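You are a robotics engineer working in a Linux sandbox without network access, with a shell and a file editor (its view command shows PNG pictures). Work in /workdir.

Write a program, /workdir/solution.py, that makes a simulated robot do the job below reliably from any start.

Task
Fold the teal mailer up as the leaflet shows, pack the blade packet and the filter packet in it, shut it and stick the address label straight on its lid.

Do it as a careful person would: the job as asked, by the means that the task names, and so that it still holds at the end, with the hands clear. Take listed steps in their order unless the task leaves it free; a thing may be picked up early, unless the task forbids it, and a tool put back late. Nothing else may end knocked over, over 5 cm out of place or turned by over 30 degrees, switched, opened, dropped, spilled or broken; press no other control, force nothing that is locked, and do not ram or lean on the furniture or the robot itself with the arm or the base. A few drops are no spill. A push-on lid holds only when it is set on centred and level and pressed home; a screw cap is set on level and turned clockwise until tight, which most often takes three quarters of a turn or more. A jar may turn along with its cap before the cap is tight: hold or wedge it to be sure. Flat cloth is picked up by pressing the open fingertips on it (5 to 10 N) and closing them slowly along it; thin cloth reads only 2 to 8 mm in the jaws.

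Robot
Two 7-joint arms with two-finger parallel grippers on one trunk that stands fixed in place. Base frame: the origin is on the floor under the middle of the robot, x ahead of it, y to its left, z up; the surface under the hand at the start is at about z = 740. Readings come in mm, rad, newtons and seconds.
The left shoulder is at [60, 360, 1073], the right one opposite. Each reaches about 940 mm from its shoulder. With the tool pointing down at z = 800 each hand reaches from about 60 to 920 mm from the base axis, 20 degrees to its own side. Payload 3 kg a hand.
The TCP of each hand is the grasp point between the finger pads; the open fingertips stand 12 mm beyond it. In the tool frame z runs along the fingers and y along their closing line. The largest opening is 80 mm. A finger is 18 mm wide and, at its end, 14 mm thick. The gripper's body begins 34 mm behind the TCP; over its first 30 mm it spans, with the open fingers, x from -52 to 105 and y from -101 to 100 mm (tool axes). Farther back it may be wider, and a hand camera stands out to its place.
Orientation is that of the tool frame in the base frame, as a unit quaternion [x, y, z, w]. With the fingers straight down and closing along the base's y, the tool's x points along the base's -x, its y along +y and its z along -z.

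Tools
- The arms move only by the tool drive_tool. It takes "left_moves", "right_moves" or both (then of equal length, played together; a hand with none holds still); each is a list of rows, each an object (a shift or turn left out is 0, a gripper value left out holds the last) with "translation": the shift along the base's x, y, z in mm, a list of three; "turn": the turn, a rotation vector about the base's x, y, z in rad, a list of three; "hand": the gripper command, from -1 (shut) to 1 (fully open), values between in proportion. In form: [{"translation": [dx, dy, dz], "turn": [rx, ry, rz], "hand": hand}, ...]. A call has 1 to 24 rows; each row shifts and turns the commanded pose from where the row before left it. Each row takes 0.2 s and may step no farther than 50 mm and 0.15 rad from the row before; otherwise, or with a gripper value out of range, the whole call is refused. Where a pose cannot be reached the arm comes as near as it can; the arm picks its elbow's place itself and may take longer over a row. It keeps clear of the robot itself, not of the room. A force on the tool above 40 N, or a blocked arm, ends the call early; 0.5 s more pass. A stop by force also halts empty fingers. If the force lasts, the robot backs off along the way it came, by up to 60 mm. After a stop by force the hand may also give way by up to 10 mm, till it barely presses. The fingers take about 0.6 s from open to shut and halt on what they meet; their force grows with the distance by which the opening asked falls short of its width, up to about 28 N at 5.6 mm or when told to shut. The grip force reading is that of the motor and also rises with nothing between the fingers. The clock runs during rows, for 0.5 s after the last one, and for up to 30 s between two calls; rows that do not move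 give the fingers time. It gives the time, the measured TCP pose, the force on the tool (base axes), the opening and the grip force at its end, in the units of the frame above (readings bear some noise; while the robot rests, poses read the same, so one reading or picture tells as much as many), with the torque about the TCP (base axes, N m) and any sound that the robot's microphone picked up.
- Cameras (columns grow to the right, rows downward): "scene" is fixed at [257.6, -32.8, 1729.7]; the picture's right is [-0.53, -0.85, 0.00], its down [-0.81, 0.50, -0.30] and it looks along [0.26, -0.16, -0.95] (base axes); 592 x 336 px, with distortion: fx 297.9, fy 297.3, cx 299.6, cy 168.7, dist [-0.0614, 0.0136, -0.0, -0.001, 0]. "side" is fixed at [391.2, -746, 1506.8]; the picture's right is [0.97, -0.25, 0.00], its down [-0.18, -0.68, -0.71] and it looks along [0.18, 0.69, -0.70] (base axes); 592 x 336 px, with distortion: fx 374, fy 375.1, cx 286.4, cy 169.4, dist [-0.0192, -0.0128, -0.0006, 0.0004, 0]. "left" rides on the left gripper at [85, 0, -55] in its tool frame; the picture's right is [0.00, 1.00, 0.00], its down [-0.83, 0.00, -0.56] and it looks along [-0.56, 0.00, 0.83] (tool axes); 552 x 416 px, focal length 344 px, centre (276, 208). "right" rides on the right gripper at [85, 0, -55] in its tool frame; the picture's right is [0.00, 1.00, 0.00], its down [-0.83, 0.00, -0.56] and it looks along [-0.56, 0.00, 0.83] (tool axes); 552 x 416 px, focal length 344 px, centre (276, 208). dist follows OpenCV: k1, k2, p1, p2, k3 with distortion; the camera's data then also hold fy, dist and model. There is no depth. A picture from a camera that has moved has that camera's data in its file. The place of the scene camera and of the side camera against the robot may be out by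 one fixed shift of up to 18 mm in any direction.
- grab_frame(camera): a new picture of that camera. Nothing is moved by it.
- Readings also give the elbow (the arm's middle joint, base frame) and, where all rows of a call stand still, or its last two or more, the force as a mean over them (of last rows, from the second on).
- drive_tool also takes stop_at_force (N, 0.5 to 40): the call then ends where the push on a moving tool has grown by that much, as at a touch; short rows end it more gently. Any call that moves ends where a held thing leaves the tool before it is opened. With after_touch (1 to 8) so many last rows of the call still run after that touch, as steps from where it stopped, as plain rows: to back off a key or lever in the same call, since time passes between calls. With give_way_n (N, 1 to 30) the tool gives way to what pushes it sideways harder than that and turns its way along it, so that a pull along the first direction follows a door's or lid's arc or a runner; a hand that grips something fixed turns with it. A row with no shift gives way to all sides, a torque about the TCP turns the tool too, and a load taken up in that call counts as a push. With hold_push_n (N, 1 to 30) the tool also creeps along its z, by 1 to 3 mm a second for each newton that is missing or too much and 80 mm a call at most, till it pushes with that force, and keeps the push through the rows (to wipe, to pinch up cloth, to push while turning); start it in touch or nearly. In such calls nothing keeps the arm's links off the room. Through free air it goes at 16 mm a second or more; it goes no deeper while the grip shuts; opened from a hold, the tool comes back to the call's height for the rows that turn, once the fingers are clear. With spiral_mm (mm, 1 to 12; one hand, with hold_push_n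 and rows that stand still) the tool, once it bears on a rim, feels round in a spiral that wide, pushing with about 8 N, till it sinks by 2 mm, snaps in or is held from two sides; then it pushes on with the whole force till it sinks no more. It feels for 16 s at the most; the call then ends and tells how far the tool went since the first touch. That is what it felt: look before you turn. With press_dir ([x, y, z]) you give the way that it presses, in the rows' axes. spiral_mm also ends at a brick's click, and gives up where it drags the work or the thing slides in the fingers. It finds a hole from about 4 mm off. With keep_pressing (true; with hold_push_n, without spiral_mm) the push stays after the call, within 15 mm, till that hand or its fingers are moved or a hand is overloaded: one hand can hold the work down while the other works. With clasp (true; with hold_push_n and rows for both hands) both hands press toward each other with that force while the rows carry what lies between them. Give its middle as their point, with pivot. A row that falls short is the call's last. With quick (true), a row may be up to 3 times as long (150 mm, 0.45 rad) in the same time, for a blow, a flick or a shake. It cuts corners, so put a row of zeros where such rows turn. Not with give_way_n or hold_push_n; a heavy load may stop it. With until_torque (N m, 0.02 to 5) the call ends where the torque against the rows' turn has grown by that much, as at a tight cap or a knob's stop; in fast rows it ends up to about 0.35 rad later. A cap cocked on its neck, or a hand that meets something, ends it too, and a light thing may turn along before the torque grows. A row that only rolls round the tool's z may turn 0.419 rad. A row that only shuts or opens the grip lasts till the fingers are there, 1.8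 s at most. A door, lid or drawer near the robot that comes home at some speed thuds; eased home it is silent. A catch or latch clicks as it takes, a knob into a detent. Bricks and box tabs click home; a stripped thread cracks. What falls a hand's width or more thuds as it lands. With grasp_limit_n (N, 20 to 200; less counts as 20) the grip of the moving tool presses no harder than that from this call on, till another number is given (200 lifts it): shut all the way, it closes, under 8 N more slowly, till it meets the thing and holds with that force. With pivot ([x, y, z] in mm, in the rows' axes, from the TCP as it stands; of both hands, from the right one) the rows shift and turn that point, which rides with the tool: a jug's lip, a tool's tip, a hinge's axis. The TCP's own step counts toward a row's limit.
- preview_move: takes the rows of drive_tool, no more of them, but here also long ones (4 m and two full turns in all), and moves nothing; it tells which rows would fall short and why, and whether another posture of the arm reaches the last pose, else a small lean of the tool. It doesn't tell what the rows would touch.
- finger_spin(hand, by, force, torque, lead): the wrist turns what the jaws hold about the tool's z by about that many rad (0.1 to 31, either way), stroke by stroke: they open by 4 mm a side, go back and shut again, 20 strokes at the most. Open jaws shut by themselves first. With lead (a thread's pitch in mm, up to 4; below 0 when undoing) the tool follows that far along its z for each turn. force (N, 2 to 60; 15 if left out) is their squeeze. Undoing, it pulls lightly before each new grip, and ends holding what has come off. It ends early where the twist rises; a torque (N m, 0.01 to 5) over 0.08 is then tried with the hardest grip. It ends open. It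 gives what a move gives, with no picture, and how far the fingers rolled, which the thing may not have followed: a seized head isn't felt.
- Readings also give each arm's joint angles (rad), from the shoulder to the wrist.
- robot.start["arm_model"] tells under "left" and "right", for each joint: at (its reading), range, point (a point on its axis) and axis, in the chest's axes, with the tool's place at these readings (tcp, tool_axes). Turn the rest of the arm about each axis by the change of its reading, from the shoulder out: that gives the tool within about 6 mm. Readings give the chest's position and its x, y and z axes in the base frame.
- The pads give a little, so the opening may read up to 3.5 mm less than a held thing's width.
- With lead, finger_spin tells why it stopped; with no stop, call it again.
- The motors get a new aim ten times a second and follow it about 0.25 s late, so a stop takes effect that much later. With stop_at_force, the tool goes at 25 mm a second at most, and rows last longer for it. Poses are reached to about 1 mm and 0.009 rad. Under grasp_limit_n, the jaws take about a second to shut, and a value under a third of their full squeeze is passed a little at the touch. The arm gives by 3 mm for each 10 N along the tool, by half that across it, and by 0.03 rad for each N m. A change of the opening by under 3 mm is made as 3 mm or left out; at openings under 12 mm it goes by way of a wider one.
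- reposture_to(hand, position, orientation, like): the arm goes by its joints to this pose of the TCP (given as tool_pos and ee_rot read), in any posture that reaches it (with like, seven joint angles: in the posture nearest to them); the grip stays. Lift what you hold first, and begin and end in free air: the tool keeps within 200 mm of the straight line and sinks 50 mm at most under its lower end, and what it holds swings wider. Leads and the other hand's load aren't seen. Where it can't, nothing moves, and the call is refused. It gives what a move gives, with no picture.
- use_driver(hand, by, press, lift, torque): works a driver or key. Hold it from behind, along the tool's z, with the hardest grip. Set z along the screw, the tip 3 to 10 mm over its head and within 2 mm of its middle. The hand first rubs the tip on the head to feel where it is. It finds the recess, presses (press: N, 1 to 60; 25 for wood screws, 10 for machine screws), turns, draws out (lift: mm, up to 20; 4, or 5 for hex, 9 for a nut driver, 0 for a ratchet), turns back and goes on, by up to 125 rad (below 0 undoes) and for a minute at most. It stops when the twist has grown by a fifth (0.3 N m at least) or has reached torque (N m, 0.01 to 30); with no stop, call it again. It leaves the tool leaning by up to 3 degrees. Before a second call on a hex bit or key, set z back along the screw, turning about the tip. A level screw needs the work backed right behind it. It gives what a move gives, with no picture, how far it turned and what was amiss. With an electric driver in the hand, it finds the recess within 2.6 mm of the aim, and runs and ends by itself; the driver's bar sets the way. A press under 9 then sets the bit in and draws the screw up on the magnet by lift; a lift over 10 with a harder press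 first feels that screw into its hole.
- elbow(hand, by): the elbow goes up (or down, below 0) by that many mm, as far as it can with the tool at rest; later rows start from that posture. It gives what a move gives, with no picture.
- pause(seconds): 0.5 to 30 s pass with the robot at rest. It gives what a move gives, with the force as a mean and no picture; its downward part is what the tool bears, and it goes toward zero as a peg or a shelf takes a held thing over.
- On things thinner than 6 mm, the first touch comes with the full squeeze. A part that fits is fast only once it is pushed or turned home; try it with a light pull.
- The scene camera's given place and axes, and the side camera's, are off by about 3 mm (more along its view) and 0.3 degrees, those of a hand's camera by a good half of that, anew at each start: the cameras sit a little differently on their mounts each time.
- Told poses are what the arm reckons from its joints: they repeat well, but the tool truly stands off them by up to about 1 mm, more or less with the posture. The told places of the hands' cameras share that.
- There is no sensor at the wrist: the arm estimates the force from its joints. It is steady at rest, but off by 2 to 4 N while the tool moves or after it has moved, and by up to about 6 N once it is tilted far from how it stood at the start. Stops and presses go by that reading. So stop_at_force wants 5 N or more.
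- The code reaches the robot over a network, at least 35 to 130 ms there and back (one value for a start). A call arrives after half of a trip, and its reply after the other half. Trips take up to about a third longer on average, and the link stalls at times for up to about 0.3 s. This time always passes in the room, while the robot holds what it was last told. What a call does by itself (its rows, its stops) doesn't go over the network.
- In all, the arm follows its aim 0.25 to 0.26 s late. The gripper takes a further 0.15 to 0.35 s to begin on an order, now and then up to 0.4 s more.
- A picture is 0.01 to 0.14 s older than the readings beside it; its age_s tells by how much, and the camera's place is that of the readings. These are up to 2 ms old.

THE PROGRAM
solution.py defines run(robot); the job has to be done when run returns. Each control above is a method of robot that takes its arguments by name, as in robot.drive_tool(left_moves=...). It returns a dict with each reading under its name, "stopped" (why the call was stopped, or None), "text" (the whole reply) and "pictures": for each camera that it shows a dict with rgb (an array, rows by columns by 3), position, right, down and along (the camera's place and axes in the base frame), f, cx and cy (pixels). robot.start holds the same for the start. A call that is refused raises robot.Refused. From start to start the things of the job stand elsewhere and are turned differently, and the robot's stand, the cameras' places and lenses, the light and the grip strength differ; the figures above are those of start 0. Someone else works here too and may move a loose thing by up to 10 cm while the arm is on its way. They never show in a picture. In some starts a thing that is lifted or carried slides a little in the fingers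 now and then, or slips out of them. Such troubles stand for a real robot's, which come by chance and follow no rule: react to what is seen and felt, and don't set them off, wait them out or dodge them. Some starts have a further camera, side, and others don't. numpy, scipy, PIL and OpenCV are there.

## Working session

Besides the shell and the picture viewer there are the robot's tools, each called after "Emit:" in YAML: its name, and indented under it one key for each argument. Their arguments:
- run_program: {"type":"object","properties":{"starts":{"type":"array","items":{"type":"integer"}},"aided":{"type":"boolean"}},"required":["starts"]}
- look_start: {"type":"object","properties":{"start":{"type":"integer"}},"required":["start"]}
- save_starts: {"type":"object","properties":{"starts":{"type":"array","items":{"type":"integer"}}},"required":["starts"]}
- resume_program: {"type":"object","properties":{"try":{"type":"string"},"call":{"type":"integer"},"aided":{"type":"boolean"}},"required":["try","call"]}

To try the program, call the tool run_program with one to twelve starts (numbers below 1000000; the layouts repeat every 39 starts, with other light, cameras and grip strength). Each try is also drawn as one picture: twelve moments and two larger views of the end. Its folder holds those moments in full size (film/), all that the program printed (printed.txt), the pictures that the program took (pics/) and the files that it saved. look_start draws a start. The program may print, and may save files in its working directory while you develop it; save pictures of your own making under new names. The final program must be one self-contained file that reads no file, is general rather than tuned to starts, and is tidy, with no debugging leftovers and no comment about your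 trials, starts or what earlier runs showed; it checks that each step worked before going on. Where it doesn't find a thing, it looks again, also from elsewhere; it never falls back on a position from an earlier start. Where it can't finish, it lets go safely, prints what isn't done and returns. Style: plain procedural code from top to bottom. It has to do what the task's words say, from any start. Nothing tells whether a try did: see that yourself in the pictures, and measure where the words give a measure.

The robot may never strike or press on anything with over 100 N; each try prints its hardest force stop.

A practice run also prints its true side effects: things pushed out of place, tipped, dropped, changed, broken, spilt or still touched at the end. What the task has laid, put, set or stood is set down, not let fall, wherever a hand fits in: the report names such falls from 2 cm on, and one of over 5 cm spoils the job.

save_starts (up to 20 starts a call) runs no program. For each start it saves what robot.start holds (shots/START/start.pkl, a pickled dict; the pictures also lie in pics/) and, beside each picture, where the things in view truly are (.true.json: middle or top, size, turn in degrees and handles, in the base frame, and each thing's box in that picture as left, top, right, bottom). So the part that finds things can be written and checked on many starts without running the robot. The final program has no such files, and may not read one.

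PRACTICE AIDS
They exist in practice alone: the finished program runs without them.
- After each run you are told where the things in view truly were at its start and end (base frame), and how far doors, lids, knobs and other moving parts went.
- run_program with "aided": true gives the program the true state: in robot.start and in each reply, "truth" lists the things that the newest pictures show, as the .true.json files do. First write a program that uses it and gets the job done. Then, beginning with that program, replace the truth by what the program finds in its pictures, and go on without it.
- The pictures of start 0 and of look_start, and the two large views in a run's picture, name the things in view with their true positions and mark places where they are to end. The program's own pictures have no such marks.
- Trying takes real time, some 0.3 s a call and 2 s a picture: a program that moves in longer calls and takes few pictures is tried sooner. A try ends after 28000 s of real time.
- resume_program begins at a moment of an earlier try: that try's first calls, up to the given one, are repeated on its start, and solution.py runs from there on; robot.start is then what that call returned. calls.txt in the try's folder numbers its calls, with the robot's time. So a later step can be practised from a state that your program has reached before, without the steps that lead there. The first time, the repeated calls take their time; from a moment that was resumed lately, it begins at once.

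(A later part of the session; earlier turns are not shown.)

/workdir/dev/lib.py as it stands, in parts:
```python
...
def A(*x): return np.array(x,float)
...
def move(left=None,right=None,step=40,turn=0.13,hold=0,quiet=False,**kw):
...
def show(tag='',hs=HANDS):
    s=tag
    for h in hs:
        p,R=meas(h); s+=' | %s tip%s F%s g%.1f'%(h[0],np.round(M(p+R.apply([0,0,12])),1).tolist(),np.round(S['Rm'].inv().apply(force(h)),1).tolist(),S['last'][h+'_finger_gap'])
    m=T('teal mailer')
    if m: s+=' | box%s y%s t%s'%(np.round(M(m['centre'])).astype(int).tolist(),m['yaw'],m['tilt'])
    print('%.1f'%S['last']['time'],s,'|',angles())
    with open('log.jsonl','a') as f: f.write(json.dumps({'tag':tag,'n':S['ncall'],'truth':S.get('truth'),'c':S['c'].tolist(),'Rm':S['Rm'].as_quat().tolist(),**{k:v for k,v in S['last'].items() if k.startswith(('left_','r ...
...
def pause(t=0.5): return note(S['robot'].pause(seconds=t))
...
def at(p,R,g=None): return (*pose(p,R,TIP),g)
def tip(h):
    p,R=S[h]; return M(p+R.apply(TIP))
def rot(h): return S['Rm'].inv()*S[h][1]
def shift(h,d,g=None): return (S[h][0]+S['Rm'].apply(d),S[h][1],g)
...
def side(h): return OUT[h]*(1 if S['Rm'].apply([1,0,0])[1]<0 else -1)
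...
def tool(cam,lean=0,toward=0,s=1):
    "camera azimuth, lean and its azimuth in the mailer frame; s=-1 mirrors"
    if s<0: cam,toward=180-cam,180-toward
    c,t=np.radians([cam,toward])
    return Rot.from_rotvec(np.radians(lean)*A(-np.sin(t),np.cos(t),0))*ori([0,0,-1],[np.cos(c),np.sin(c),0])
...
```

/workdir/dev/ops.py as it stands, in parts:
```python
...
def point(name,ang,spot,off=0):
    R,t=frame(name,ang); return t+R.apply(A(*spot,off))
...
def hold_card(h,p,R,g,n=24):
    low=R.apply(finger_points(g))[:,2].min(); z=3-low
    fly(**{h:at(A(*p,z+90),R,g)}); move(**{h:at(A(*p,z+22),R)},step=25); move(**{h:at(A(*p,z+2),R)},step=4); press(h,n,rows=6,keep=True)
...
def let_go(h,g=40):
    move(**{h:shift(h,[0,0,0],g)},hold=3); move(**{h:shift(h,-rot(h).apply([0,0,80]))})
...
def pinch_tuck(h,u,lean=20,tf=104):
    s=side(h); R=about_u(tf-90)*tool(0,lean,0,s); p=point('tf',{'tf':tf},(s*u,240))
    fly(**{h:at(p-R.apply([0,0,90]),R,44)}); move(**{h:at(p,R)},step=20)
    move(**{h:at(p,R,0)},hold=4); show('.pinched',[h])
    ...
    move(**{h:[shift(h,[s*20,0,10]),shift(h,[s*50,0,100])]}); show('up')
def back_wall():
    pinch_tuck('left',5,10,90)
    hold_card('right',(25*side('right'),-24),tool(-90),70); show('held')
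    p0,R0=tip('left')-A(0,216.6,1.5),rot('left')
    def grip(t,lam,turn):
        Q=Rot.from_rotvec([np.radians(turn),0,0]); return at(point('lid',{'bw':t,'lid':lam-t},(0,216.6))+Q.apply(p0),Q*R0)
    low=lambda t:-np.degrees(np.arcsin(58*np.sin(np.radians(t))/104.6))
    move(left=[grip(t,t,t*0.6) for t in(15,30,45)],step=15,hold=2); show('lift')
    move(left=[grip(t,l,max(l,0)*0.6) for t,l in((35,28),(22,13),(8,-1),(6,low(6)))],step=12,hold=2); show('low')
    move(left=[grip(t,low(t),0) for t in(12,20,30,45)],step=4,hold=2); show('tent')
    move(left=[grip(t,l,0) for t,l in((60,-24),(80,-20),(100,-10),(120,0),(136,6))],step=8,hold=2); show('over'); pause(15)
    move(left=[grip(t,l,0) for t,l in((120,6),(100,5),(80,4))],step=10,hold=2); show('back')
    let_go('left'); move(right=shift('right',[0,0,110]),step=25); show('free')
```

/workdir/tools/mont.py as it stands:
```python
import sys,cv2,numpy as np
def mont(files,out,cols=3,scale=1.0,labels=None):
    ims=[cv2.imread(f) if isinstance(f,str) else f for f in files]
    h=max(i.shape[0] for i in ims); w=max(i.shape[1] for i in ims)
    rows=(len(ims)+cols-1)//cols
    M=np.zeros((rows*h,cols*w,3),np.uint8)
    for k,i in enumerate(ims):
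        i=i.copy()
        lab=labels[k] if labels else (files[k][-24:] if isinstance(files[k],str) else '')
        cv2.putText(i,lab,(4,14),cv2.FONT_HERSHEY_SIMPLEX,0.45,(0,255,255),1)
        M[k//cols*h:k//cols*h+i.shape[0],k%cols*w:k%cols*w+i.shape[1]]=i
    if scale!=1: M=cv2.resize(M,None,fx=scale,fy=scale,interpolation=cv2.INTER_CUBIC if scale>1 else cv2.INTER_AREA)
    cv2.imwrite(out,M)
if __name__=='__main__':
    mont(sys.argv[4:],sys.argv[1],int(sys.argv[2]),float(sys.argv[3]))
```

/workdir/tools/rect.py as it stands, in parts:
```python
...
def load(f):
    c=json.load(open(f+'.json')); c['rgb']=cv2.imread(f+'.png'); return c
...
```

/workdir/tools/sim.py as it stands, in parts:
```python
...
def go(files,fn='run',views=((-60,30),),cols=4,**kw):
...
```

View /workdir/start0/pics/000_scene.png

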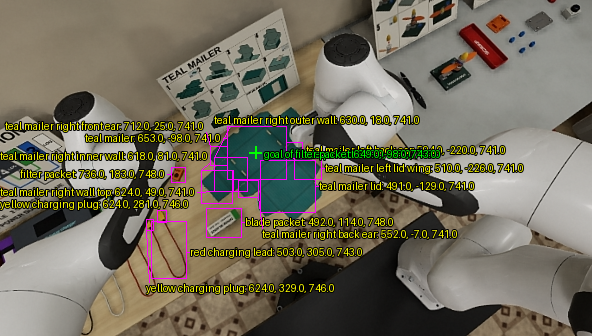

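```bash
cd /workdir; cat tools/sim.py; cat /tmp/t.py; cat tools/mk; python -c "
import json
t=json.load(open('shots/31/pics/000_scene.true.json'))
for x in (t if isinstance(t,list) else t['things']): print(x)
" | cut -c1-330
```

```text
"offline replica with floating hands. usage: sim.py PROG.py [start] [key=val...]"
import sys,json,glob,pickle,numpy as np,os,mujoco,time
sys.path.insert(0,'/workdir/tools')
from geom import *; from kin import *
from mont import mont
H=('left','right')
LONG={'fw':'front wall','bw':'back wall','lid':'lid','tf':'tuck flap'}
for s,n in(('r','right'),('l','left')):
    for k,v in dict(fe='front ear',be='back ear',ow='outer wall',wt='wall top',iw='inner wall',lw='lid wing').items(): LONG[s+k]=n+' '+v
MY={k:{'fw':.23,'bw':.23,'lid':.21,'tf':.2}.get(k) or {'fe':.07,'be':.07,'ow':.15,'wt':.14,'iw':.14,'lw':.13}[k[1:]] for k in LONG}
def fl(a): return ' '.join('%.6g'%x for x in np.ravel(a))
def wq(R): return np.roll(R.as_quat(),1)
class Sim:
    class Refused(Exception): pass
    def __init__(s,start=31,edge=465,mu=0.75,c=None,yaw=None,rest={},ik=True,lock=(),err=(0,0,0),things=()):
        s.start=pickle.load(open(f'/workdir/shots/{start}/start.pkl','rb')); th={}
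        for f in glob.glob(f'/workdir/shots/{start}/pics/*.true.json'):
            for t in json.load(open(f))['things']: th[t['name']]=t
        c=c or th['teal mailer']['centre'][:2]; yaw=th['teal mailer']['yaw'] if yaw is None else yaw
        s.err=np.array(err,float); assets=''; s.verts={}
        def mesh(n,V,x=''):
            nonlocal assets; lo,hi=V.min(0),V.max(0)
            if len(V)==8 and np.all((V==lo)|(V==hi)):
                s.verts[n]=V; return f'<geom name="{n}" type="box" pos="{fl((lo+hi)/2000)}" size="{fl((hi-lo)/2000)}" {x}/>'
            assets+=f'<mesh name="{n}" vertex="{fl(V/1000)}"/>'; s.verts[n]=V
            return f'<geom name="{n}" type="mesh" mesh="{n}" {x}/>'
        def panel(n):
            par,pv,ax,poly=PAN[n]
            j=f'<joint name="{n}" pos="{fl(np.r_[pv,0]/1000)}" axis="{fl([*ax,0])}" armature="2e-5" damping="0.002" range="-170 180"/>' if par else '<freejoint name="base"/>'
            at='' if par else f'pos="{c[0]/1000} {c[1]/1000} 0.7416" euler="0 0 {yaw}"'
            return f'<body name="{n}" {at}>{j}{mesh(n,slab(poly),"density=%r friction=%r"%("150","0.5"))}'+''.join(panel(k) for k in PAN if PAN[k][0]==n)+'</body>'
        bodies=panel('base'); eq=act=''
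        for h in H:
            P=hand_parts(0); g=lambda n:mesh(h[0].upper()+n,P[n],f'mass="0" friction="{mu}" priority="2"')
            b=''.join(f'<joint name="{h}{i}" type="slide" axis="{fl(np.eye(3)[i])}" stiffness="5500" damping="250"/>' for i in range(3))
            b+=f'<joint name="{h}b" type="ball" stiffness="33" damping="1.5"/><inertial pos="0 0 0" mass="2" diaginertia=".02 .02 .02"/>'
            b+=''.join(g(n) for n in P if n[0]!='f')
            for sg,n in((1,'f+'),(-1,'f-')):
                b+=f'<body name="{h}{n}" gravcomp="1"><joint name="{h}{n}" type="slide" axis="0 {sg} 0" damping="100" armature="0.5" range="0 0.041" solreflimit="0.005 1" solimplimit="0.99 0.999 0.001"/><inertial pos="0 0 0" mass=".05" diaginertia="1e-5 1e-5 1e-5"/>{g(n+"tip")}{g(n+"mid")}</body>'
            bodies+=f'<body name="{h}" gravcomp="1">{b}</body>'
            eq+=f'<joint joint1="{h}f+" joint2="{h}f-" solref="0.005 1" solimp="0.99 0.999 0.001"/>'
            act+=f'<position joint="{h}f+" kp="20000" forcerange="-56 56"/>'
        s.things={}
        for n in things:
            if n not in th: continue
            t=th[n]; V=box(*[(-x/2,x/2) for x in t['size']]); s.things[n]=t['size']
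            bodies+=f'<body name="{n}" pos="{t["centre"][0]/1000} {t["centre"][1]/1000} {(740.1+t["size"][2]/2)/1000}" euler="0 0 {t["yaw"]}"><freejoint/>{mesh(n,V,"density=%r friction=%r"%("500","0.5"))}</body>'
        ex=''.join(f'<exclude body1="{h}f+" body2="{h}f-"/>' for h in H)+''.join(f'<exclude body1="{x}ow" body2="{x}iw"/>' for x in 'lr')
        xml=f'''<mujoco><option timestep="0.0025" integrator="implicitfast" cone="elliptic" impratio="10"><flag multiccd="enable"/></option>
<default><geom solref="0.005 1" solimp="0.98 0.995 0.0003"/></default><asset>{assets}</asset>
<worldbody><geom name="table" type="box" pos="{edge/1000+.35} 0 0.725" size=".35 1 .015" friction="0.7" priority="1"/>{bodies}</worldbody>
<contact>{ex}</contact><equality>{eq}</equality><actuator>{act}</actuator></mujoco>'''
        s.m=m=mujoco.MjModel.from_xml_string(xml); s.d=d=mujoco.MjData(m); s.edge=edge
        s.K=list(LONG); s.j=np.array([m.joint(k).id for k in s.K]); s.qa=m.jnt_qposadr[s.j]; s.my=np.array([MY[k] for k in s.K])
        s.rest=np.radians([rest.get(k,0) for k in s.K]); s.mx=np.where(s.rest!=0,np.abs(s.rest)/0.644+0.175,0); d.qpos[s.qa]=s.rest; s.relax=np.where(s.rest!=0,0.85,1.0); s.locked=set()
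        for x in lock:
            for k in('ow','wt','iw'): i=s.K.index(x+k); d.qpos[s.qa[i]]=np.pi/2
        s.ha={h:m.joint(h+'0').qposadr[0] for h in H}; s.ik=ik
        s.arm={h:Arm(s.start['arm_model'][h]) for h in H}; s.q={h:np.array(s.start[h+'_joint angles']) for h in H}
        s.cmd={h:[np.array(s.start[h+'_tool_pos']),Rot.from_quat(s.start[h+'_ee_rot']),80.] for h in H}; s.g={h:80. for h in H}; s.keep={}
        for h in H: s.place(h)
        s.n=-1; s.log={}; s.W={}; s.shots=[]; s.gn=[m.geom(i).name for i in range(m.ngeom)]; s.tick(30); s.start.update(s.reply())
    def place(s,h):
        a=s.ha[h]; p,R,g=s.cmd[h]; s.d.qpos[a:a+9]=np.r_[(p+s.err)/1000,wq(R),g/2000,g/2000]; s.aim(h,p,R)
    def aim(s,h,p,R): a=s.ha[h]; s.m.qpos_spring[a:a+7]=np.r_[(p+s.err)/1000,wq(R)]
    def force(s,h): a=s.ha[h]; return 5500*(s.d.qpos[a:a+3]-s.m.qpos_spring[a:a+3])
    def tick(s,n=1):
        m,d=s.m,s.d
        for _ in range(n):
            q=d.qpos[s.qa]; s.mx=np.maximum(s.mx,np.abs(q)); e0=0.19+0.42*np.maximum(s.mx-0.19,0)
            s.relax=np.where(np.abs(q-s.rest)>0.95*e0*s.relax,s.relax+(0.85-s.relax)*0.01/7*s.fast,s.relax); e=e0*s.relax
            s.rest=np.clip(s.rest,q-e,q+e); k=s.my/e0; r=s.rest.copy()
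            for x in 'lr':
                I=[s.K.index(x+n) for n in('ow','wt','iw')]
                if x not in s.locked and abs(q[I[0]]-np.pi/2)<0.08 and abs(q[I].sum()-1.5*np.pi)<0.06: s.locked.add(x); print('   click',x)
                if x in s.locked: k[I]=8; r[I]=np.pi/2
            m.jnt_stiffness[s.j]=k; m.qpos_spring[s.qa]=r
            for i,h in enumerate(H):
                if h in s.keep:
                    N,u=s.keep[h]; dv=u*np.clip(1.5*(N+s.force(h)@u),-16,16)*0.01; s.cmd[h][0]=s.cmd[h][0]+dv; a=s.ha[h]; m.qpos_spring[a:a+3]+=dv/1000
                t=s.cmd[h][2]; t=t if t>0.01 else -6; s.g[h]+=np.clip(t-s.g[h],-1.35,1.35); d.ctrl[i]=s.g[h]/2000
            mujoco.mj_step(m,d,4); s.nt=getattr(s,'nt',0)+1
            if s.nt%5==0:
                f=np.zeros(6); tot={}
                for i,(a,b) in enumerate(d.contact.geom):
                    a,b=sorted((s.gn[a],s.gn[b]))
                    if a[0] in 'LR' or s.verbose and 'table' not in(a,b): mujoco.mj_contactForce(m,d,i,f); tot[a,b]=tot.get((a,b),0)+f[0]
                for k,v in tot.items(): s.log[k]=max(s.log.get(k,0),v)
    verbose=False; fast=1
    def gap(s,h): a=s.ha[h]; return 1000*(s.d.qpos[a+7]+s.d.qpos[a+8])
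    def truth(s):
        d=s.d; out=[]
        for n,k in [('teal mailer','base')]+[(n,n) for n in s.things]:
            b=d.body(k); R=b.xmat.reshape(3,3)
            out.append({'name':n,'centre':(b.xpos*1000).round(1).tolist(),'yaw':round(float(np.degrees(np.arctan2(R[1,0],R[0,0]))),1),'tilt':round(float(np.degrees(np.arccos(min(1,R[2,2]))))),'size':s.things.get(n)})
        for k,a,j in zip(s.K,s.qa,s.j): out.append({'name':'teal mailer '+LONG[k],'now':round(float(np.degrees(d.qpos[a])),1),'pivot':(d.xanchor[j]*1000).tolist(),'centre':(d.body(k).xipos*1000).tolist()})
        return out
    def reply(s,stopped=None):
        s.n+=1; r={'stopped':stopped,'text':'time:','time':s.d.time,'truth':s.truth(),'pictures':{}}
        for h in H:
            a=s.ha[h]; q=s.d.qpos
            r.update({h+'_tool_pos':(q[a:a+3]*1000-s.err).tolist(),h+'_ee_rot':np.roll(q[a+3:a+7],-1).tolist(),h+'_finger_gap':max(0,s.gap(h)),h+'_ft_force':s.force(h).tolist(),h+'_finger_force':0,h+'_joint angles':s.q[h].tolist()})
        return r
    def report(s):
        c=' '.join('%s/%s:%.0f'%(a.replace('tip',''),b,v) for (a,b),v in sorted(s.log.items()) if v>0.05)
        w=' '.join('!%s=%s'%kv for kv in s.W.items()); s.log={}; s.W={}
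        return c+' '+w
    def snap(s,tag=''):
        G=[{},{},{},{}]; b=s.d.body('base'); yaw=np.arctan2(b.xmat[3],b.xmat[0]); Q=Rot.from_euler('z',-yaw); c=np.r_[b.xpos[:2]*1000,740]
        for n,V in s.verts.items():
            b=s.d.body(s.m.geom(n).bodyid[0]); G[0 if n in PAN else 1 if n[0]=='L' else 2 if n[0]=='R' else 3][n]=Q.apply(V@b.xmat.reshape(3,3).T+b.xpos*1000-c)
        s.shots.append((tag,list(zip(G,(TEAL,CL,CR,(200,200,200))))))
    def film(s,views=((-60,30),),cols=4,size=(400,320),sc=0.85):
        ims=[render(g,az,el,ctr=np.array([0,20,70]),s=sc,size=size,title=t) for t,g in s.shots for az,el in views]
        if ims: mont(ims,'/workdir/out/sim.png',cols,1,['']*len(ims))
    def check(s,hs):
        if not s.ik: return
        def w(k,v,t=''):
            if v<s.W.get(k,(1e9,))[0]: s.W[k]=(round(float(v),2),t)
        for h in hs:
            s.q[h],e=s.arm[h].ik(s.cmd[h][0],s.cmd[h][1].as_matrix(),s.q[h],it=14); mg=s.arm[h].margin(s.q[h])
            if e>3: w(h+'_unreach',-e)
            if mg.min()<0.08: w(h+'_lim',mg.min(),'j%d'%(mg.argmin()+1))
        C={h:s.arm[h].caps(s.q[h]) for h in H}
        for a,A in C['left'].items():
            for b,B in C['right'].items():
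                dd=segd(A[0],A[1],B[0],B[1])-A[2]-B[2]
                if dd<15: w('arms',dd,a+'/'+b)
        for h in hs:
            z=min((min(c[0][2],c[1][2])-c[2],n) for n,c in C[h].items())
            if z[0]<770: w(h+'_low',z[0]-740,z[1])
    def pause(s,seconds): s.fast=max(1,seconds/0.6); s.tick(int(seconds*100/s.fast)); s.fast=1; return s.reply()
    def grab_frame(s,camera): return s.reply()
    def reposture_to(s,hand,position,orientation,like=None):
        s.keep.pop(hand,None); s.cmd[hand][:2]=np.array(position),Rot.from_quat(orientation); s.place(hand); s.g[hand]=s.cmd[hand][2]
        if like is not None: s.q[hand]=np.array(like,float)
        for i in range(4): s.q[hand],e=s.arm[hand].ik(s.cmd[hand][0],s.cmd[hand][1].as_matrix(),s.q[hand])
        s.check([hand]); s.tick(20); return s.reply()
    def drive_tool(s,left_moves=None,right_moves=None,hold_push_n=None,press_dir=None,keep_pressing=False,stop_at_force=None,**kw):
        mv={h:m for h,m in(('left',left_moves),('right',right_moves)) if m}; N=len(next(iter(mv.values()))); assert N<=24; stop=None
        for h in mv:
            s.keep.pop(h,None)
            if hold_push_n: s.keep[h]=(hold_push_n,np.array(press_dir,float) if press_dir is not None else s.cmd[h][1].apply([0,0,1]))
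        F0={h:s.force(h) for h in mv}
        if hold_push_n:
            for i in range(500):
                if all(-s.force(h)@s.keep[h][1]>0.8*hold_push_n for h in mv): break
                s.tick()
        for i in range(N):
            D={h:(np.array(m[i].get('translation',[0,0,0.])),np.array(m[i].get('turn',[0,0,0.]))) for h,m in mv.items()}; n=20
            for h,(dp,v) in D.items():
                assert np.linalg.norm(dp)<=50.001 and np.linalg.norm(v)<=0.1501,(dp,v)
                if 'hand' in mv[h][i]: s.cmd[h][2]=(mv[h][i]['hand']+1)*40
                if stop_at_force: n=max(n,int(np.linalg.norm(dp)/25*100))
            dR={h:Rot.from_rotvec(v/n) for h,(dp,v) in D.items()}
            for k in range(n):
                for h,(dp,v) in D.items(): S=s.cmd[h]; S[0]=S[0]+dp/n; S[1]=dR[h]*S[1]; s.aim(h,S[0],S[1])
                s.tick()
                if k%4==3:
                    for h in H:
                        a=s.m.joint(h+'0').dofadr[0]; F=s.d.qfrc_constraint[a:a+3]
                        if np.linalg.norm(F)>40: stop='40 N on '+h; s.keep.pop(h,None)
                        elif stop_at_force and h in mv and np.linalg.norm(F-F0[h])>stop_at_force: stop='touch '+h
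                    if stop: break
            s.check(mv)
            if stop: break
        if stop:
            for h in mv: a=s.ha[h]; s.cmd[h][0]=s.d.qpos[a:a+3]*1000-s.err; s.aim(h,*s.cmd[h][:2])
        s.tick(50)
        if not keep_pressing:
            for h in mv: s.keep.pop(h,None)
        return s.reply(stop)
def go(files,fn='run',views=((-60,30),),cols=4,**kw):
    rb=Sim(**kw); G={}
    for f in files: exec(compile(open('/workdir/'+f).read(),f,'exec'),G)
    sh=G['show']
    def show(tag='',*a,**k):
        sh(tag,*a,**k); r=rb.report()
        if r.strip(): print('       ',r)
        if not tag.startswith('.'): rb.snap(tag)
    G['show']=show; os.chdir('/workdir/out'); t=time.time()
    try: G[fn](rb) if isinstance(fn,str) else fn(G,rb)
    finally: print('calls',rb.n,'time',round(rb.d.time),'cpu',round(time.time()-t)); rb.film(views,cols)
    return rb
import sys; sys.path.insert(0,'/workdir/tools')
from sim import *
def f(G,rb):
    G['init'](rb); G['refit'](); G['wing']('left'); G['let_go']('right'); G['show']('free'); G['refit'](); G['wing']('right'); G['let_go']('left'); G['refit']();G['back_wall']()
go(['dev/lib.py','dev/ops.py'],fn=f,c=(703,-60),yaw=90,rest={'fw':80,'tf':105},views=((100,25),),cols=5)
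#!/bin/bash
cd /workdir; cat dev/lib.py dev/ops.py $1 > solution.py; python3 -m py_compile solution.py
{'name': 'teal mailer', 'centre': [595.0, -122.0, 741.0], 'size': [176.0, 108.0, 3.0], 'yaw': -90.0, 'tilt': 0, 'foot_top_z': [740.0, 743.0], 'box': [278, 161, 355, 226]}
{'name': 'blade packet', 'centre': [574.0, 214.0, 748.0], 'size': [110.0, 34.0, 17.0], 'yaw': 47.0, 'tilt': 0, 'foot_top_z': [740.0, 757.0], 'box': [181, 243, 221, 264]}
{'name': 'teal mailer inside', 'top': [599.0, -122.0, 743.0], 'size': [132.0, 81.0], 'yaw': -90.0}
{'name': 'filter packet', 'centre': [721.0, 181.0, 748.0], 'size': [62.0, 42.0, 17.0], 'yaw': -72.0, 'tilt': 0, 'foot_top_z': [740.0, 757.0], 'box': [178, 186, 207, 214]}
{'name': 'address label', 'centre': [614.0, -404.0, 815.0], 'size': [50.0, 75.0, 0.0], 'yaw': -94.0, 'tilt': 0, 'foot_top_z': [815.0, 816.0], 'box': [397, 118, 418, 136]}
{'name': 'teal mailer right front ear', 'centre': [514.0, -231.0, 741.0], 'handles': [[518.0, -250.0, 741.0]], 'moves': 'turns', 'axis': [-1.0, -0.01, 0.0], 'pivot': [511.0, -208.0, 741.0], 'now': -0.0, 'shut_open': [90.0, 0.0], 'box': [355, 192, 378, 215]}
{'name': 'teal mailer right outer wall', 'centre': [595.0, -240.0, 741.0], 'moves': 'turns', 'axis': [-1.0, -0.01, 0.0], 'pivot': [595.0, -210.0, 741.0], 'now': -0.0, 'shut_open': [90.0, 0.0], 'box': [336, 152, 369, 196]}
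{'name': 'teal mailer right wall top', 'centre': [596.0, -272.0, 741.0], 'moves': 'turns', 'axis': [-1.0, -0.01, 0.0], 'pivot': [596.0, -268.0, 741.0], 'now': 0.0, 'shut_open': [90.0, 0.0], 'box': [356, 152, 370, 176]}
{'name': 'teal mailer right inner wall', 'centre': [596.0, -304.0, 741.0], 'handles': [[596.0, -325.0, 741.0]], 'moves': 'turns', 'axis': [-1.0, -0.01, 0.0], 'pivot': [596.0, -275.0, 741.0], 'now': 0.0, 'shut_open': [90.0, 0.0], 'box': [358, 144, 387, 174]}
{'name': 'teal mailer left inner wall', 'centre': [594.0, 59.0, 741.0], 'handles': [[593.0, 80.0, 741.0]], 'moves': 'turns', 'axis': [1.0, 0.01, 0.0], 'pivot': [594.0, 31.0, 741.0], 'now': 0.0, 'shut_open': [90.0, 0.0], 'box': [237, 201, 272, 244]}
{'name': 'teal mailer front wall', 'centre': [512.0, -123.0, 741.0], 'moves': 'turns', 'axis': [-0.01, 1.0, 0.0], 'pivot': [541.0, -122.0, 741.0], 'now': 0.0, 'shut_open': [90.0, 0.0], 'box': [297, 197, 364, 245]}
{'name': 'teal mailer left wall top', 'centre': [594.0, 28.0, 741.0], 'moves': 'turns', 'axis': [1.0, 0.01, 0.0], 'pivot': [594.0, 24.0, 741.0], 'now': 0.0, 'shut_open': [90.0, 0.0], 'box': [256, 200, 275, 236]}
{'name': 'label feeder', 'centre': [659.0, -407.0, 777.0], 'size': [120.0, 118.0, 75.0], 'yaw': -94.0, 'tilt': 0, 'foot_top_z': [740.0, 815.0], 'box': [369, 92, 427, 151]}
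{'name': 'teal mailer left front ear', 'centre': [512.0, -14.0, 741.0], 'handles': [[516.0, 4.0, 741.0]], 'moves': 'turns', 'axis': [1.0, 0.01, 0.0], 'pivot': [510.0, -38.0, 741.0], 'now': -0.0, 'shut_open': [90.0, 0.0], 'box': [281, 227, 306, 249]}
{'name': 'teal mailer right back ear', 'centre': [677.0, -230.0, 741.0], 'handles': [[673.0, -249.0, 741.0]], 'moves': 'turns', 'axis': [-1.0, -0.01, 0.0], 'pivot': [679.0, -207.0, 741.0], 'now': 0.0, 'shut_open': [90.0, 0.0], 'box': [326, 141, 350, 160]}
{'name': 'teal mailer left outer wall', 'centre': [594.0, -5.0, 741.0], 'moves': 'turns', 'axis': [1.0, 0.01, 0.0], 'pivot': [594.0, -34.0, 741.0], 'now': -0.0, 'shut_open': [90.0, 0.0], 'box': [258, 189, 295, 236]}
```

```bash
cd /workdir; python - <<'E'
import re
s=open('dev/ops.py').read()
i=s.index('def back_wall')
s=s[:i]+'''def back_wall():
    pinch_tuck('left',15,22,90)
    hold_card('right',(25*side('right'),-33),tool(-90,5,-90),70); show('held')
    p0,R0=tip('left')-A(0,216.6,1.5),rot('left')
    def grip(t,lam,turn):
        Q=Rot.from_rotvec([np.radians(turn),0,0]); return at(point('lid',{'bw':t,'lid':lam-t},(0,216.6))+Q.apply(p0),Q*R0)
    low=lambda t:-np.degrees(np.arcsin(58*np.sin(np.radians(t))/104.6))
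    move(left=[grip(t,t,t*0.6) for t in(15,30,45)],step=15,hold=2); show('lift')
    move(left=[grip(t,l,max(l,0)*0.6) for t,l in((35,28),(22,13),(8,-1),(6,low(6)))],step=12,hold=2); show('low')
    move(left=[grip(t,low(t),0) for t in(12,20,30,45)],step=4,hold=2); show('tent')
    move(left=[grip(t,l,k) for t,l,k in((60,-24,-4),(80,-20,-8),(100,-12,-12),(120,-5,-16),(136,0,-20))],step=8,hold=2); show('over'); pause(15)
    move(left=[grip(t,l,k) for t,l,k in((120,0,-15),(100,2,-5),(80,4,5))],step=10,hold=2); show('back')
    let_go('left'); move(right=shift('right',[0,0,110]),step=25); show('free')
'''
open('dev/ops.py','w').write(s)
E
cat > /tmp/t.py <<'E'
import sys; sys.path.insert(0,'/workdir/tools')
from sim import *
def f(G,rb):
    G['init'](rb); G['refit'](); G['back_wall']()
go(['dev/lib.py','dev/ops.py'],fn=f,c=(703,-60),yaw=90,rest={'fw':80,'tf':105,'llw':93,'rlw':93},views=((170,15),),cols=4)
E
python /tmp/t.py; cat tools/geom.py | head -60
```

```text
6.6 .pinched | l tip[15.0, 216.6, 24.8] F[0.0, 0.1, -0.3] g2.7 | box[0, 0, 2] y90.0 t0 | fw=80 llw=93 rlw=93 tf=91
        Lf+/tf:28 Lf-/tf:28 
16.6 held | l tip[15.0, 216.6, 24.9] F[-0.0, -0.0, -0.0] g2.7 | r tip[-25.0, -33.0, 3.6] F[-0.0, 0.3, 24.0] g70.0 | box[0, 0, 2] y90.0 t0 | fw=80 llw=93 rlw=93 tf=90
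        Lf+/tf:28 Lf-/tf:28 Rf+/base:12 Rf-/base:12 
19.3 lift | l tip[15.0, 158.8, 137.2] F[0.2, 2.0, -0.8] g2.7 | r tip[-25.0, -33.2, 3.7] F[-0.1, -0.9, 24.0] g70.0 | box[0, 0, 2] y90.0 t1 | bw=40 fw=80 llw=93 lid=6 rlw=93 tf=71
        Lf+/tf:28 Lf-/tf:31 Rf+/base:12 Rf-/base:13 !arms=(-3.08, 'w6/w5')
22.8 low | l tip[15.0, 216.1, 25.0] F[0.3, -0.1, 0.7] g2.7 | r tip[-25.0, -33.2, 3.6] F[-0.1, -0.8, 24.0] g70.0 | box[0, 0, 1] y90.0 t0 | bw=3 fw=80 llw=93 lid=-5 rlw=93 tf=92
        Lf+/tf:28 Lf-/tf:31 Rf+/base:12 Rf-/base:12 !arms=(0.02, 'w6/w5')
25.3 tent | l tip[15.2, 192.9, 24.7] F[1.2, 8.4, -1.0] g2.7 | r tip[-25.1, -34.1, 4.5] F[-0.7, -5.5, 24.0] g70.0 | box[0, -1, 6] y89.9 t4 | bw=33 fw=80 llw=93 lid=-62 rlw=93 tf=116
        Lf+/tf:28 Lf-/tf:38 Rf+/base:13 Rf-/base:14 
28.6 over | l tip[15.2, 126.8, 63.8] F[1.0, 9.8, 0.6] g2.7 | r tip[-25.1, -33.9, 3.6] F[-0.6, -4.2, 24.0] g70.0 | box[0, -2, 2] y89.8 t0 | bw=130 fw=80 llw=93 lid=-133 rlw=93 tf=73
        Lf+/tf:24 Lf-/tf:33 Rf+/base:12 Rf-/base:13 
31.3 back | l tip[15.1, 166.3, 89.1] F[0.4, -0.4, -0.6] g2.7 | r tip[-25.1, -33.5, 3.6] F[-0.4, -2.5, 24.0] g70.0 | box[0, -2, 2] y89.8 t0 | bw=78 fw=80 llw=93 lid=-74 rlw=93 tf=91
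        Lf+/tf:28 Lf-/tf:33 Rf+/base:12 Rf-/base:12 
35.2 free | l tip[45.0, 159.9, 163.1] F[-0.0, 0.0, -0.0] g40.0 | r tip[-25.0, -33.0, 109.2] F[-0.0, -0.0, -0.0] g70.0 | box[0, -1, 2] y89.8 t0 | bw=75 fw=80 llw=93 lid=-82 rlw=93 tf=105
        Lf+/tf:28 Lf-/tf:28 Rf+/base:12 Rf-/base:12 
calls 16 time 35 cpu 4
import numpy as np, cv2, itertools
from scipy.spatial.transform import Rotation as Rot
from scipy.spatial import ConvexHull
def box(x,y,z): return np.array(list(itertools.product(x,y,z)),float)
def cyl(r,z0,z1,n=12):
    a=np.arange(n)*2*np.pi/n
    return np.array([[r*np.cos(t),r*np.sin(t),z] for t in a for z in(z0,z1)])
def hand_parts(g):
    P={}
    for s,n in((1,'f+'),(-1,'f-')):
        P[n+'tip']=box((-9,9),(s*g/2,s*(g/2+14)),(-6,12))
        P[n+'mid']=np.r_[box((-7,7),(s*(g/2+5),s*(g/2+6)),(6,)),box((-8.6,8.6),(s*(g/2+7),s*(g/2+13.6)),(-6,)),box((-10.5,10.5),(s*(g/2+10),s*(g/2+26)),(-24,-37))]
    P['body']=np.r_[box((-12,12),(-95,95),(-34,)),box((-21,21),(-103,103),(-45,)),box((-21,21),(-97,97),(-100,)),box((-32,32),(-25,25),(-100,))]
    P['block']=box((-52,-24),(-20,20),(-38,-80))
    c=box((-13,13),(-16,16),(-13,13)); P['cam']=Rot.from_rotvec([0,-0.597,0]).apply(c)+[87,0,-60]
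    P['stalk']=np.r_[box((22,),(-6,6),(-80,-92)),box((76,),(-6,6),(-60,-72))]
    P['wrist']=cyl(45,-100,-215)
    return P
def slab(poly,t=1.5): return np.array([[x,y,z] for x,y in poly for z in(-t,t)],float)
def rectp(u0,u1,v0,v1): return [(u0,v0),(u1,v0),(u1,v1),(u0,v1)]
def mir(p,s): return [(s*x,y) for x,y in p]
PAN={'base':(None,None,None,rectp(-87,87,-53,53)),
 'fw':('base',(0,-54),(-1,0),rectp(-85,85,-112,-55)),
 'bw':('base',(0,54),(1,0),rectp(-85,85,55,111)),
 'lid':('bw',(0,112),(1,0),rectp(-77,77,113,216)),
 'tf':('lid',(0,216.6),(1,0),rectp(-72,72,218,267))}
for s,n in((1,'r'),(-1,'l')):
    PAN[n+'fe']=('fw',(s*85,0),(0,-s),mir([(86,-57),(133,-57),(133,-95),(110,-108),(86,-110)],s))
    PAN[n+'be']=('bw',(s*85,0),(0,-s),mir([(86,57),(133,57),(133,95),(110,108),(86,110)],s))
    PAN[n+'ow']=('base',(s*88.2,0),(0,-s),mir(rectp(89,146,-55,55),s))
    PAN[n+'wt']=(n+'ow',(s*146.3,0),(0,-s),mir(rectp(146.3,153.1,-51,51),s))
    PAN[n+'iw']=(n+'wt',(s*153.1,0),(0,-s),mir([(154,-51),(208,-47),(208,47),(154,51)],s))
    PAN[n+'lw']=('lid',(s*77,0),(0,-s),mir([(78,114),(90,118),(100,124),(112,138),(125,161),(125,195),(78,210)],s))
def frames(ang):
    F={}
    for n,(par,pv,ax,_) in PAN.items():
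        if par is None: F[n]=(Rot.identity(),np.array([0,0,1.5])); continue
        R0,t0=F[par]; R=Rot.from_rotvec(np.radians(ang.get(n,0))*np.array([*ax,0.])); p=np.array([*pv,0.])
        F[n]=(R0*R,t0+R0.apply(p-R.apply(p)))
    return F
def box_parts(ang):
    F=frames(ang); return {n:F[n][0].apply(slab(PAN[n][3]))+F[n][1] for n in PAN}
def placed(p,R,g): return {n:R.apply(v)+p for n,v in hand_parts(g).items()}
def gjk(A,B):
    "distance of two convex point sets (0 if they overlap)"
    from scipy.optimize import nnls
    D=(A[:,None]-B[None]).reshape(-1,3)
    x,_=nnls(np.r_[D.T,np.full((1,len(D)),1e4)],np.array([0,0,0,1e4]),maxiter=2000)
    return float(np.linalg.norm(D.T@x/x.sum()))
def clear(PA,PB,lim=40):
    out=[]
    for a,A in PA.items():
        for b,B in PB.items():
            if np.linalg.norm(np.maximum(0,np.maximum(A.min(0)-B.max(0),B.min(0)-A.max(0))))>lim: continue
            out.append((round(gjk(A,B),1),a,b))
    return sorted(out)
def render(groups,az,el,ctr=(0,20,50),s=1.6,size=(640,480),title=''):
    a,e=np.radians(az),np.radians(el)
    f=np.array([np.cos(e)*np.cos(a),np.cos(e)*np.sin(a),np.sin(e)]); r=np.array([-np.sin(a),np.cos(a),0]); u=np.cross(f,r)
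    W,H=size; im=np.full((H,W,3),235,np.uint8); Z=np.full((H,W),-1e9); ID=np.zeros((H,W),int); k=0
```

```bash
cd /workdir; for r in 023 024 025 026; do echo == $r; ls runs/${r}_start31; cut -c1-250 runs/${r}_start31/printed.txt | tail -25; done; cat dev/b.py | head -60
```

```text
== 023
calls.txt
film
film.png
log.jsonl
printed.txt
solution.py
#0  | l tip[-76.6, -10.9, 68.9] F[0.0, -0.1, 2.9] g42.0 | r tip[61.6, -57.1, 36.7] F[-0.6, 0.7, 10.2] g2.6 | box[0, 0, 2] y-91.0 t0 | fw=85 lfe=90 liw=13 low=90 lwt=70 riw=1 row=1 rwt=1
  STOP stopped in row 15 (left hand): the force on the tool passed its limit at 43 N (the readings are from after the stop) (hand on the other arm); the commanded pose is now the measured one
#1 82 20 26 | l tip[-76.3, -9.9, 60.7] F[-1.8, -1.0, 4.8] g26.2 | box[0, 1, 1] y-91.0 t0 | fw=85 lfe=88 liw=4 low=80 lwt=96 riw=1 row=1 rwt=1
  STOP stopped in row 11 (left hand): the force on the tool passed its limit at 43 N (the readings are from after the stop) (hand on the other arm); the commanded pose is now the measured one
#2 82 19 16 | l tip[-75.8, -8.7, 61.1] F[-1.8, 1.5, 3.8] g16.3 | box[1, 1, 1] y-91.0 t0 | fw=85 lfe=88 liw=2 low=84 lwt=94 riw=1 row=1 rwt=1
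  STOP stopped in row 11 (left hand): the force on the tool passed its limit at 44 N (the readings are from after the stop); the commanded pose is now the measured one
#3 83 19 0 | l tip[-76.2, -7.6, 61.4] F[-0.1, -2.2, 13.4] g7.9 | box[2, 2, 2] y-91.0 t0 | fw=86 lfe=89 liw=2 low=86 lwt=92 riw=1 row=1 rwt=1
  STOP stopped in row 11 (left hand): the force on the tool passed its limit at 42 N (the readings are from after the stop); the commanded pose is now the measured one
#4 85 19 0 | l tip[-75.1, -6.5, 60.8] F[-1.1, -1.0, 5.8] g0.0 | box[2, 2, 2] y-92.0 t0 | fw=86 lfe=89 liw=3 low=90 lwt=91 riw=1 row=1 rwt=1
  STOP stopped in row 12 (left hand): the force on the tool passed its limit at 44 N (the readings are from after the stop); the commanded pose is now the measured one
#5 85 22 0 | l tip[-75.9, -6.1, 61.2] F[-1.2, -3.1, 7.8] g0.0 | box[2, 2, 2] y-92.0 t0 | fw=86 lfe=89 liw=2 low=89 lwt=92 riw=1 row=1 rwt=1
  STOP stopped in row 11 (left hand): the force on the tool passed its limit at 44 N (the readings are from after the stop); the commanded pose is now the measured one
#6 85 25 0 | l tip[-75.3, -5.0, 61.2] F[-0.5, 0.5, 6.3] g0.0 | box[3, 3, 2] y-92.0 t0 | fw=86 lfe=89 liw=3 low=88 lwt=92 riw=1 row=1 rwt=1
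  STOP stopped in row 13 (left hand): the force on the tool passed its limit at 43 N (the readings are from after the stop); the commanded pose is now the measured one
#7 85 28 0 | l tip[-76.3, -4.3, 61.2] F[-0.6, -1.4, 8.6] g0.0 | box[3, 3, 2] y-92.0 t0 | fw=86 lfe=89 liw=3 low=88 lwt=93 riw=1 row=1 rwt=1
  STOP stopped in row 11 (left hand): the force on the tool passed its limit at 42 N (the readings are from after the stop); the commanded pose is now the measured one
#8 85 24 0 | l tip[-75.6, -3.8, 61.1] F[-1.7, -1.7, 9.5] g0.0 | box[3, 4, 2] y-92.0 t0 | fw=86 lfe=89 liw=2 low=88 lwt=93 riw=1 row=1 rwt=1
  STOP stopped in row 11 (left hand): the force on the tool passed its limit at 44 N (the readings are from after the stop); the commanded pose is now the measured one
#9 84 24 24 | l tip[-74.7, -3.4, 60.7] F[-0.2, -3.0, 8.7] g24.0 | box[3, 3, 2] y-92.0 t0 | fw=86 lfe=88 liw=5 low=78 lwt=97 riw=1 row=1 rwt=1
#10  | l tip[-74.2, -3.2, 149.9] F[-0.4, 1.7, -1.0] g24.0 | r tip[63.4, -53.2, 37.3] F[0.3, -2.0, 0.1] g2.4 | box[3, 4, 2] y-92.0 t0 | fw=86 lfe=83 liw=1 low=48 lwt=57 rbe=1 riw=1 row=1 rwt=1
== 024
calls.txt
film
film.png
log.jsonl
printed.txt
solution.py
94.1  | l tip[-81.1, -11.7, 29.1] F[0.7, -0.6, 3.9] g26.2 | r tip[61.6, -57.2, 36.7] F[-4.3, 1.6, 7.1] g2.4 | box[1, -1, 1] y-91.0 t0 | fw=86 lfe=89 liw=60 low=89 lwt=98
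96.3 82 20 26 | l tip[-80.9, -10.0, 21.5] F[4.6, -2.3, 6.2] g26.6 | box[1, -1, 1] y-91.0 t0 | fw=86 lfe=89 liw=63 low=89 lwt=98
98.3 82 19 16 | l tip[-81.9, -9.8, 21.3] F[-0.6, -2.1, 8.1] g17.8 | box[0, -1, 1] y-91.0 t0 | fw=86 lfe=90 liw=88 low=90 lwt=79
100.5 83 19 0 | l tip[-85.2, -9.1, 21.8] F[-3.4, 0.5, 11.4] g9.1 | box[0, -1, 1] y-91.0 t0 | fw=85 lfe=90 liw=109 low=90 lwt=71
101.9 85 19 0 | l tip[-85.4, -9.1, 21.8] F[0.9, 1.8, 9.7] g9.1 | box[0, -1, 1] y-91.0 t0 | fw=85 lfe=90 liw=109 low=90 lwt=72
103.5 85 22 0 | l tip[-85.4, -9.5, 21.8] F[2.4, 2.7, 3.2] g9.1 | box[0, -1, 1] y-91.0 t0 | fw=85 lfe=90 liw=109 low=90 lwt=72
105.1 85 25 0 | l tip[-85.4, -9.6, 23.0] F[2.3, 2.2, -2.1] g9.1 | box[0, -1, 2] y-91.0 t0 | fw=85 lfe=90 liw=109 low=90 lwt=71
106.7 85 28 0 | l tip[-85.6, -9.5, 25.0] F[1.8, 0.9, -5.0] g9.1 | box[0, -1, 3] y-91.0 t1 | fw=86 lfe=90 liw=110 low=90 lwt=70
108.3 85 24 0 | l tip[-85.5, -9.2, 22.7] F[-1.2, 1.2, -1.1] g9.1 | box[0, -1, 2] y-91.0 t0 | fw=86 lfe=90 liw=109 low=90 lwt=71
109.9 84 24 24 | l tip[-84.5, -9.9, 22.8] F[0.2, 0.1, 0.1] g24.0 | box[0, -1, 2] y-91.0 t0 | fw=86 lfe=89 liw=97 low=89 lwt=71
111.1  | l tip[-85.0, -9.7, 113.0] F[0.8, -0.2, 0.5] g24.0 | r tip[61.3, -56.7, 36.3] F[-2.3, 1.1, 7.3] g2.4 | box[0, -1, 2] y-91.0 t0 | fw=86 lfe=83 liw=64 low=50 lwt=54
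== 025
calls.txt
film
film.png
log.jsonl
printed.txt
solution.py
96.3 82 20 26 | l tip[-80.9, -10.0, 21.5] F[4.6, -2.3, 6.2] g26.6 | box[1, -1, 1] y-91.0 t0 | fw=86 lfe=89 liw=63 low=89 lwt=98
98.3 82 19 16 | l tip[-81.9, -9.8, 21.3] F[-0.6, -2.1, 8.1] g17.8 | box[0, -1, 1] y-91.0 t0 | fw=86 lfe=90 liw=88 low=90 lwt=79
100.5 84 20 0 | l tip[-85.4, -9.2, 21.8] F[-1.8, 0.6, 10.1] g9.1 | box[0, -1, 1] y-91.0 t0 | fw=85 lfe=90 liw=109 low=90 lwt=71
102.7 press 15 | l tip[-85.3, -9.1, 21.7] F[-3.2, -1.8, 15.9] g9.1 | box[0, -1, 1] y-91.0 t0 | fw=85 lfe=90 liw=109 low=90 lwt=72
104.9 press 28 | l tip[-85.0, -9.0, 21.7] F[-5.8, -5.8, 27.4] g9.1 | box[1, -1, 1] y-91.0 t0 | fw=85 lfe=90 liw=108 low=90 lwt=72
  STOP stopped in row 2 (left hand): the force on the tool passed its limit a
105.9 g 12 | l tip[-84.0, -9.4, 16.9] F[2.2, -1.3, 4.3] g13.0 | box[0, 0, 1] y-91.0 t0 | fw=85 lfe=89 liw=105 low=90 lwt=71
108.5 g 7 | l tip[-84.8, -9.3, 16.0] F[-3.9, -5.3, 20.8] g9.4 | box[0, 0, 2] y-91.0 t0 | fw=85 lfe=90 liw=99 low=90 lwt=82
110.9 g 14 | l tip[-83.9, -8.7, 14.8] F[-2.8, -3.0, 18.3] g14.4 | box[0, 0, 1] y-91.0 t0 | fw=86 lfe=90 liw=92 low=90 lwt=89
113.1 g 0 | l tip[-84.7, -8.6, 14.7] F[-5.4, -6.8, 21.1] g9.1 | box[0, 0, 2] y-91.0 t0 | fw=86 lfe=90 liw=91 low=90 lwt=90
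115.1 87 21 0 | l tip[-85.5, -9.5, 14.7] F[2.5, 1.1, 7.9] g9.1 | box[1, -1, 2] y-91.0 t0 | fw=86 lfe=89 liw=90 low=90 lwt=90
116.7 83 21 0 | l tip[-84.8, -9.9, 14.8] F[-3.0, 0.5, 7.8] g9.1 | box[1, -1, 2] y-91.0 t0 | fw=86 lfe=89 liw=90 low=90 lwt=90
118.1 85 21 0 | l tip[-85.4, -10.0, 14.8] F[-2.0, -0.0, 7.4] g9.4 | box[1, -1, 1] y-91.0 t0 | fw=86 lfe=90 liw=89 low=90 lwt=92
119.7 85 21 0 | l tip[-84.6, -10.1, 14.8] F[1.7, -1.3, 8.5] g9.6 | box[1, -1, 2] y-91.0 t1 | fw=86 lfe=89 liw=90 low=90 lwt=90
121.3 84 24 24 | l tip[-83.9, -10.5, 16.2] F[-1.6, -0.6, 0.4] g23.5 | box[1, -1, 2] y-91.0 t0 | fw=86 lfe=89 liw=90 low=89 lwt=90
  SHORT left [ 0.2 -0.9 -7.7] 0.005 []
122.5  | l tip[-83.8, -10.9, 106.3] F[0.3, 0.0, -1.3] g23.5 | r tip[61.4, -57.5, 36.4] F[-1.8, 3.0, 0.0] g2.4 | box[0, -1, 2] y-91.0 t0 | fw=86 lfe=89 liw=90 low=90 lwt=90
== 026
calls.txt
film
film.png
log.jsonl
pics
printed.txt
solution.py
118.6 open | r tip[61.3, -57.3, 36.8] F[-0.9, 1.8, -0.9] g35.5 | box[0, 0, 2] y-91.0 t0 | fw=86 lfe=90 liw=90 low=90 lwt=90
121.0 pull | r tip[61.4, -72.8, 36.6] F[-1.2, 3.7, -1.8] g35.8 | box[0, -1, 2] y-91.0 t0 | fw=86 lfe=89 liw=90 low=90 lwt=90
122.6 pull | r tip[61.6, -76.1, 36.5] F[-2.6, 6.6, -3.3] g36.0 | box[0, -3, 2] y-92.0 t0 | fw=86 lfe=89 liw=90 low=90 lwt=90
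124.2 pull | r tip[61.4, -79.7, 36.5] F[-3.7, 7.8, -2.6] g36.5 | box[1, -5, 2] y-93.0 t0 | fw=86 lfe=89 liw=90 low=90 lwt=90
125.8 pull | r tip[61.0, -82.9, 37.0] F[-4.8, 8.8, -2.5] g36.5 | box[1, -6, 2] y-94.0 t0 | fw=85 lfe=89 liw=90 low=90 lwt=90
127.4 pull | r tip[61.2, -87.0, 36.8] F[-6.6, 10.1, -3.2] g36.7 | box[2, -8, 2] y-95.0 t0 | fw=84 lfe=89 liw=90 low=90 lwt=90
129.0 pull | r tip[60.8, -90.6, 36.9] F[-5.5, 10.0, -1.0] g37.0 | box[3, -11, 2] y-96.0 t0 | fw=84 lfe=89 liw=90 low=90 lwt=90
131.2 back | r tip[63.3, -58.2, 39.9] F[-0.8, 0.3, -2.1] g35.5 | box[1, -5, 2] y-93.0 t0 | fw=86 lfe=90 liw=90 low=90 lwt=90
  SHORT left [-0.9 -0.5 -5.8] 0.016 []
  SHORT left [-1.7 -1.3 -5.8] 0.015 []
  STOP stopped in row 2 (right hand): the force on the tool passed its limit 
  SHORT left [-3.8  1.5 -1.1] 0.026 []
SIDE={'left':-1,'right':1}
def turned(h,pivot,rotvec,g=None):
    "the hand's pose turned about a mailer-frame point"
    Q=Rot.from_rotvec(np.radians(rotvec)); return at(A(*pivot)+Q.apply(tip(h)-pivot),Q*rot(h),g)
def pinch_front(h,u):
    R=ori([0,0,-1],[SIDE[h],0,0])
    move(**{h:at(A(u,-60,110),R,50)}); move(**{h:[at(A(u,-60,36),R)]},step=20)
    move(**{h:at(A(u,-54,36),R,0)},step=2,hold=4); show('pinched',[h])
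def back_wall():
    Rh=ori(lean(52,180),[1,0,0])
    move(left=at(A(-200,0,160),ori([0,0,-1],[0,1,0])))
    pinch_front('right',45)
    move(right=shift('right',[0,20,0]),step=10); set_frame(W([0,20,0]),S['Rm'].as_euler('zyx',degrees=True)[0]); show('moved',['right'])
    flat=(*S['right'],None)
    move(right=turned('right',(208,0,0),(0,14,0)),left=at(A(-165,170,70),Rh),step=20); show('tilt',['right']); print(T('left lid wing')); pic('side')
    move(left=[at(A(-155,170,28),Rh),at(A(-110,170,28),Rh)],step=12)
    move(right=flat,step=8); show('down')
    move(right=shift('right',[0,0,0],50),hold=3); move(right=shift('right',[0,0,70]))
    move(right=at(A(0,-26,90),DOWN,70)); move(right=at(A(0,-26,14),DOWN),step=20); move(right=at(A(0,-26,5),DOWN),step=3); press('right',24,rows=6,keep=True); show('held')
    def sweep(a,b): 
        move(left=[at(touch('llw',{'bw':t},(-110,172),Rh),Rh) for t in np.linspace(a,b,int(abs(a-b)/7)+2)],step=20,hold=2); show('bw %d'%b)
    sweep(25,60); sweep(60,106); pic('side'); sweep(106,45)
    for n in (1,1,2,4):
        sweep(50,106)
        for i in range(n): pause(30)
        sweep(106,50)
def run(robot):
    init(robot); refit(); back_wall()
```

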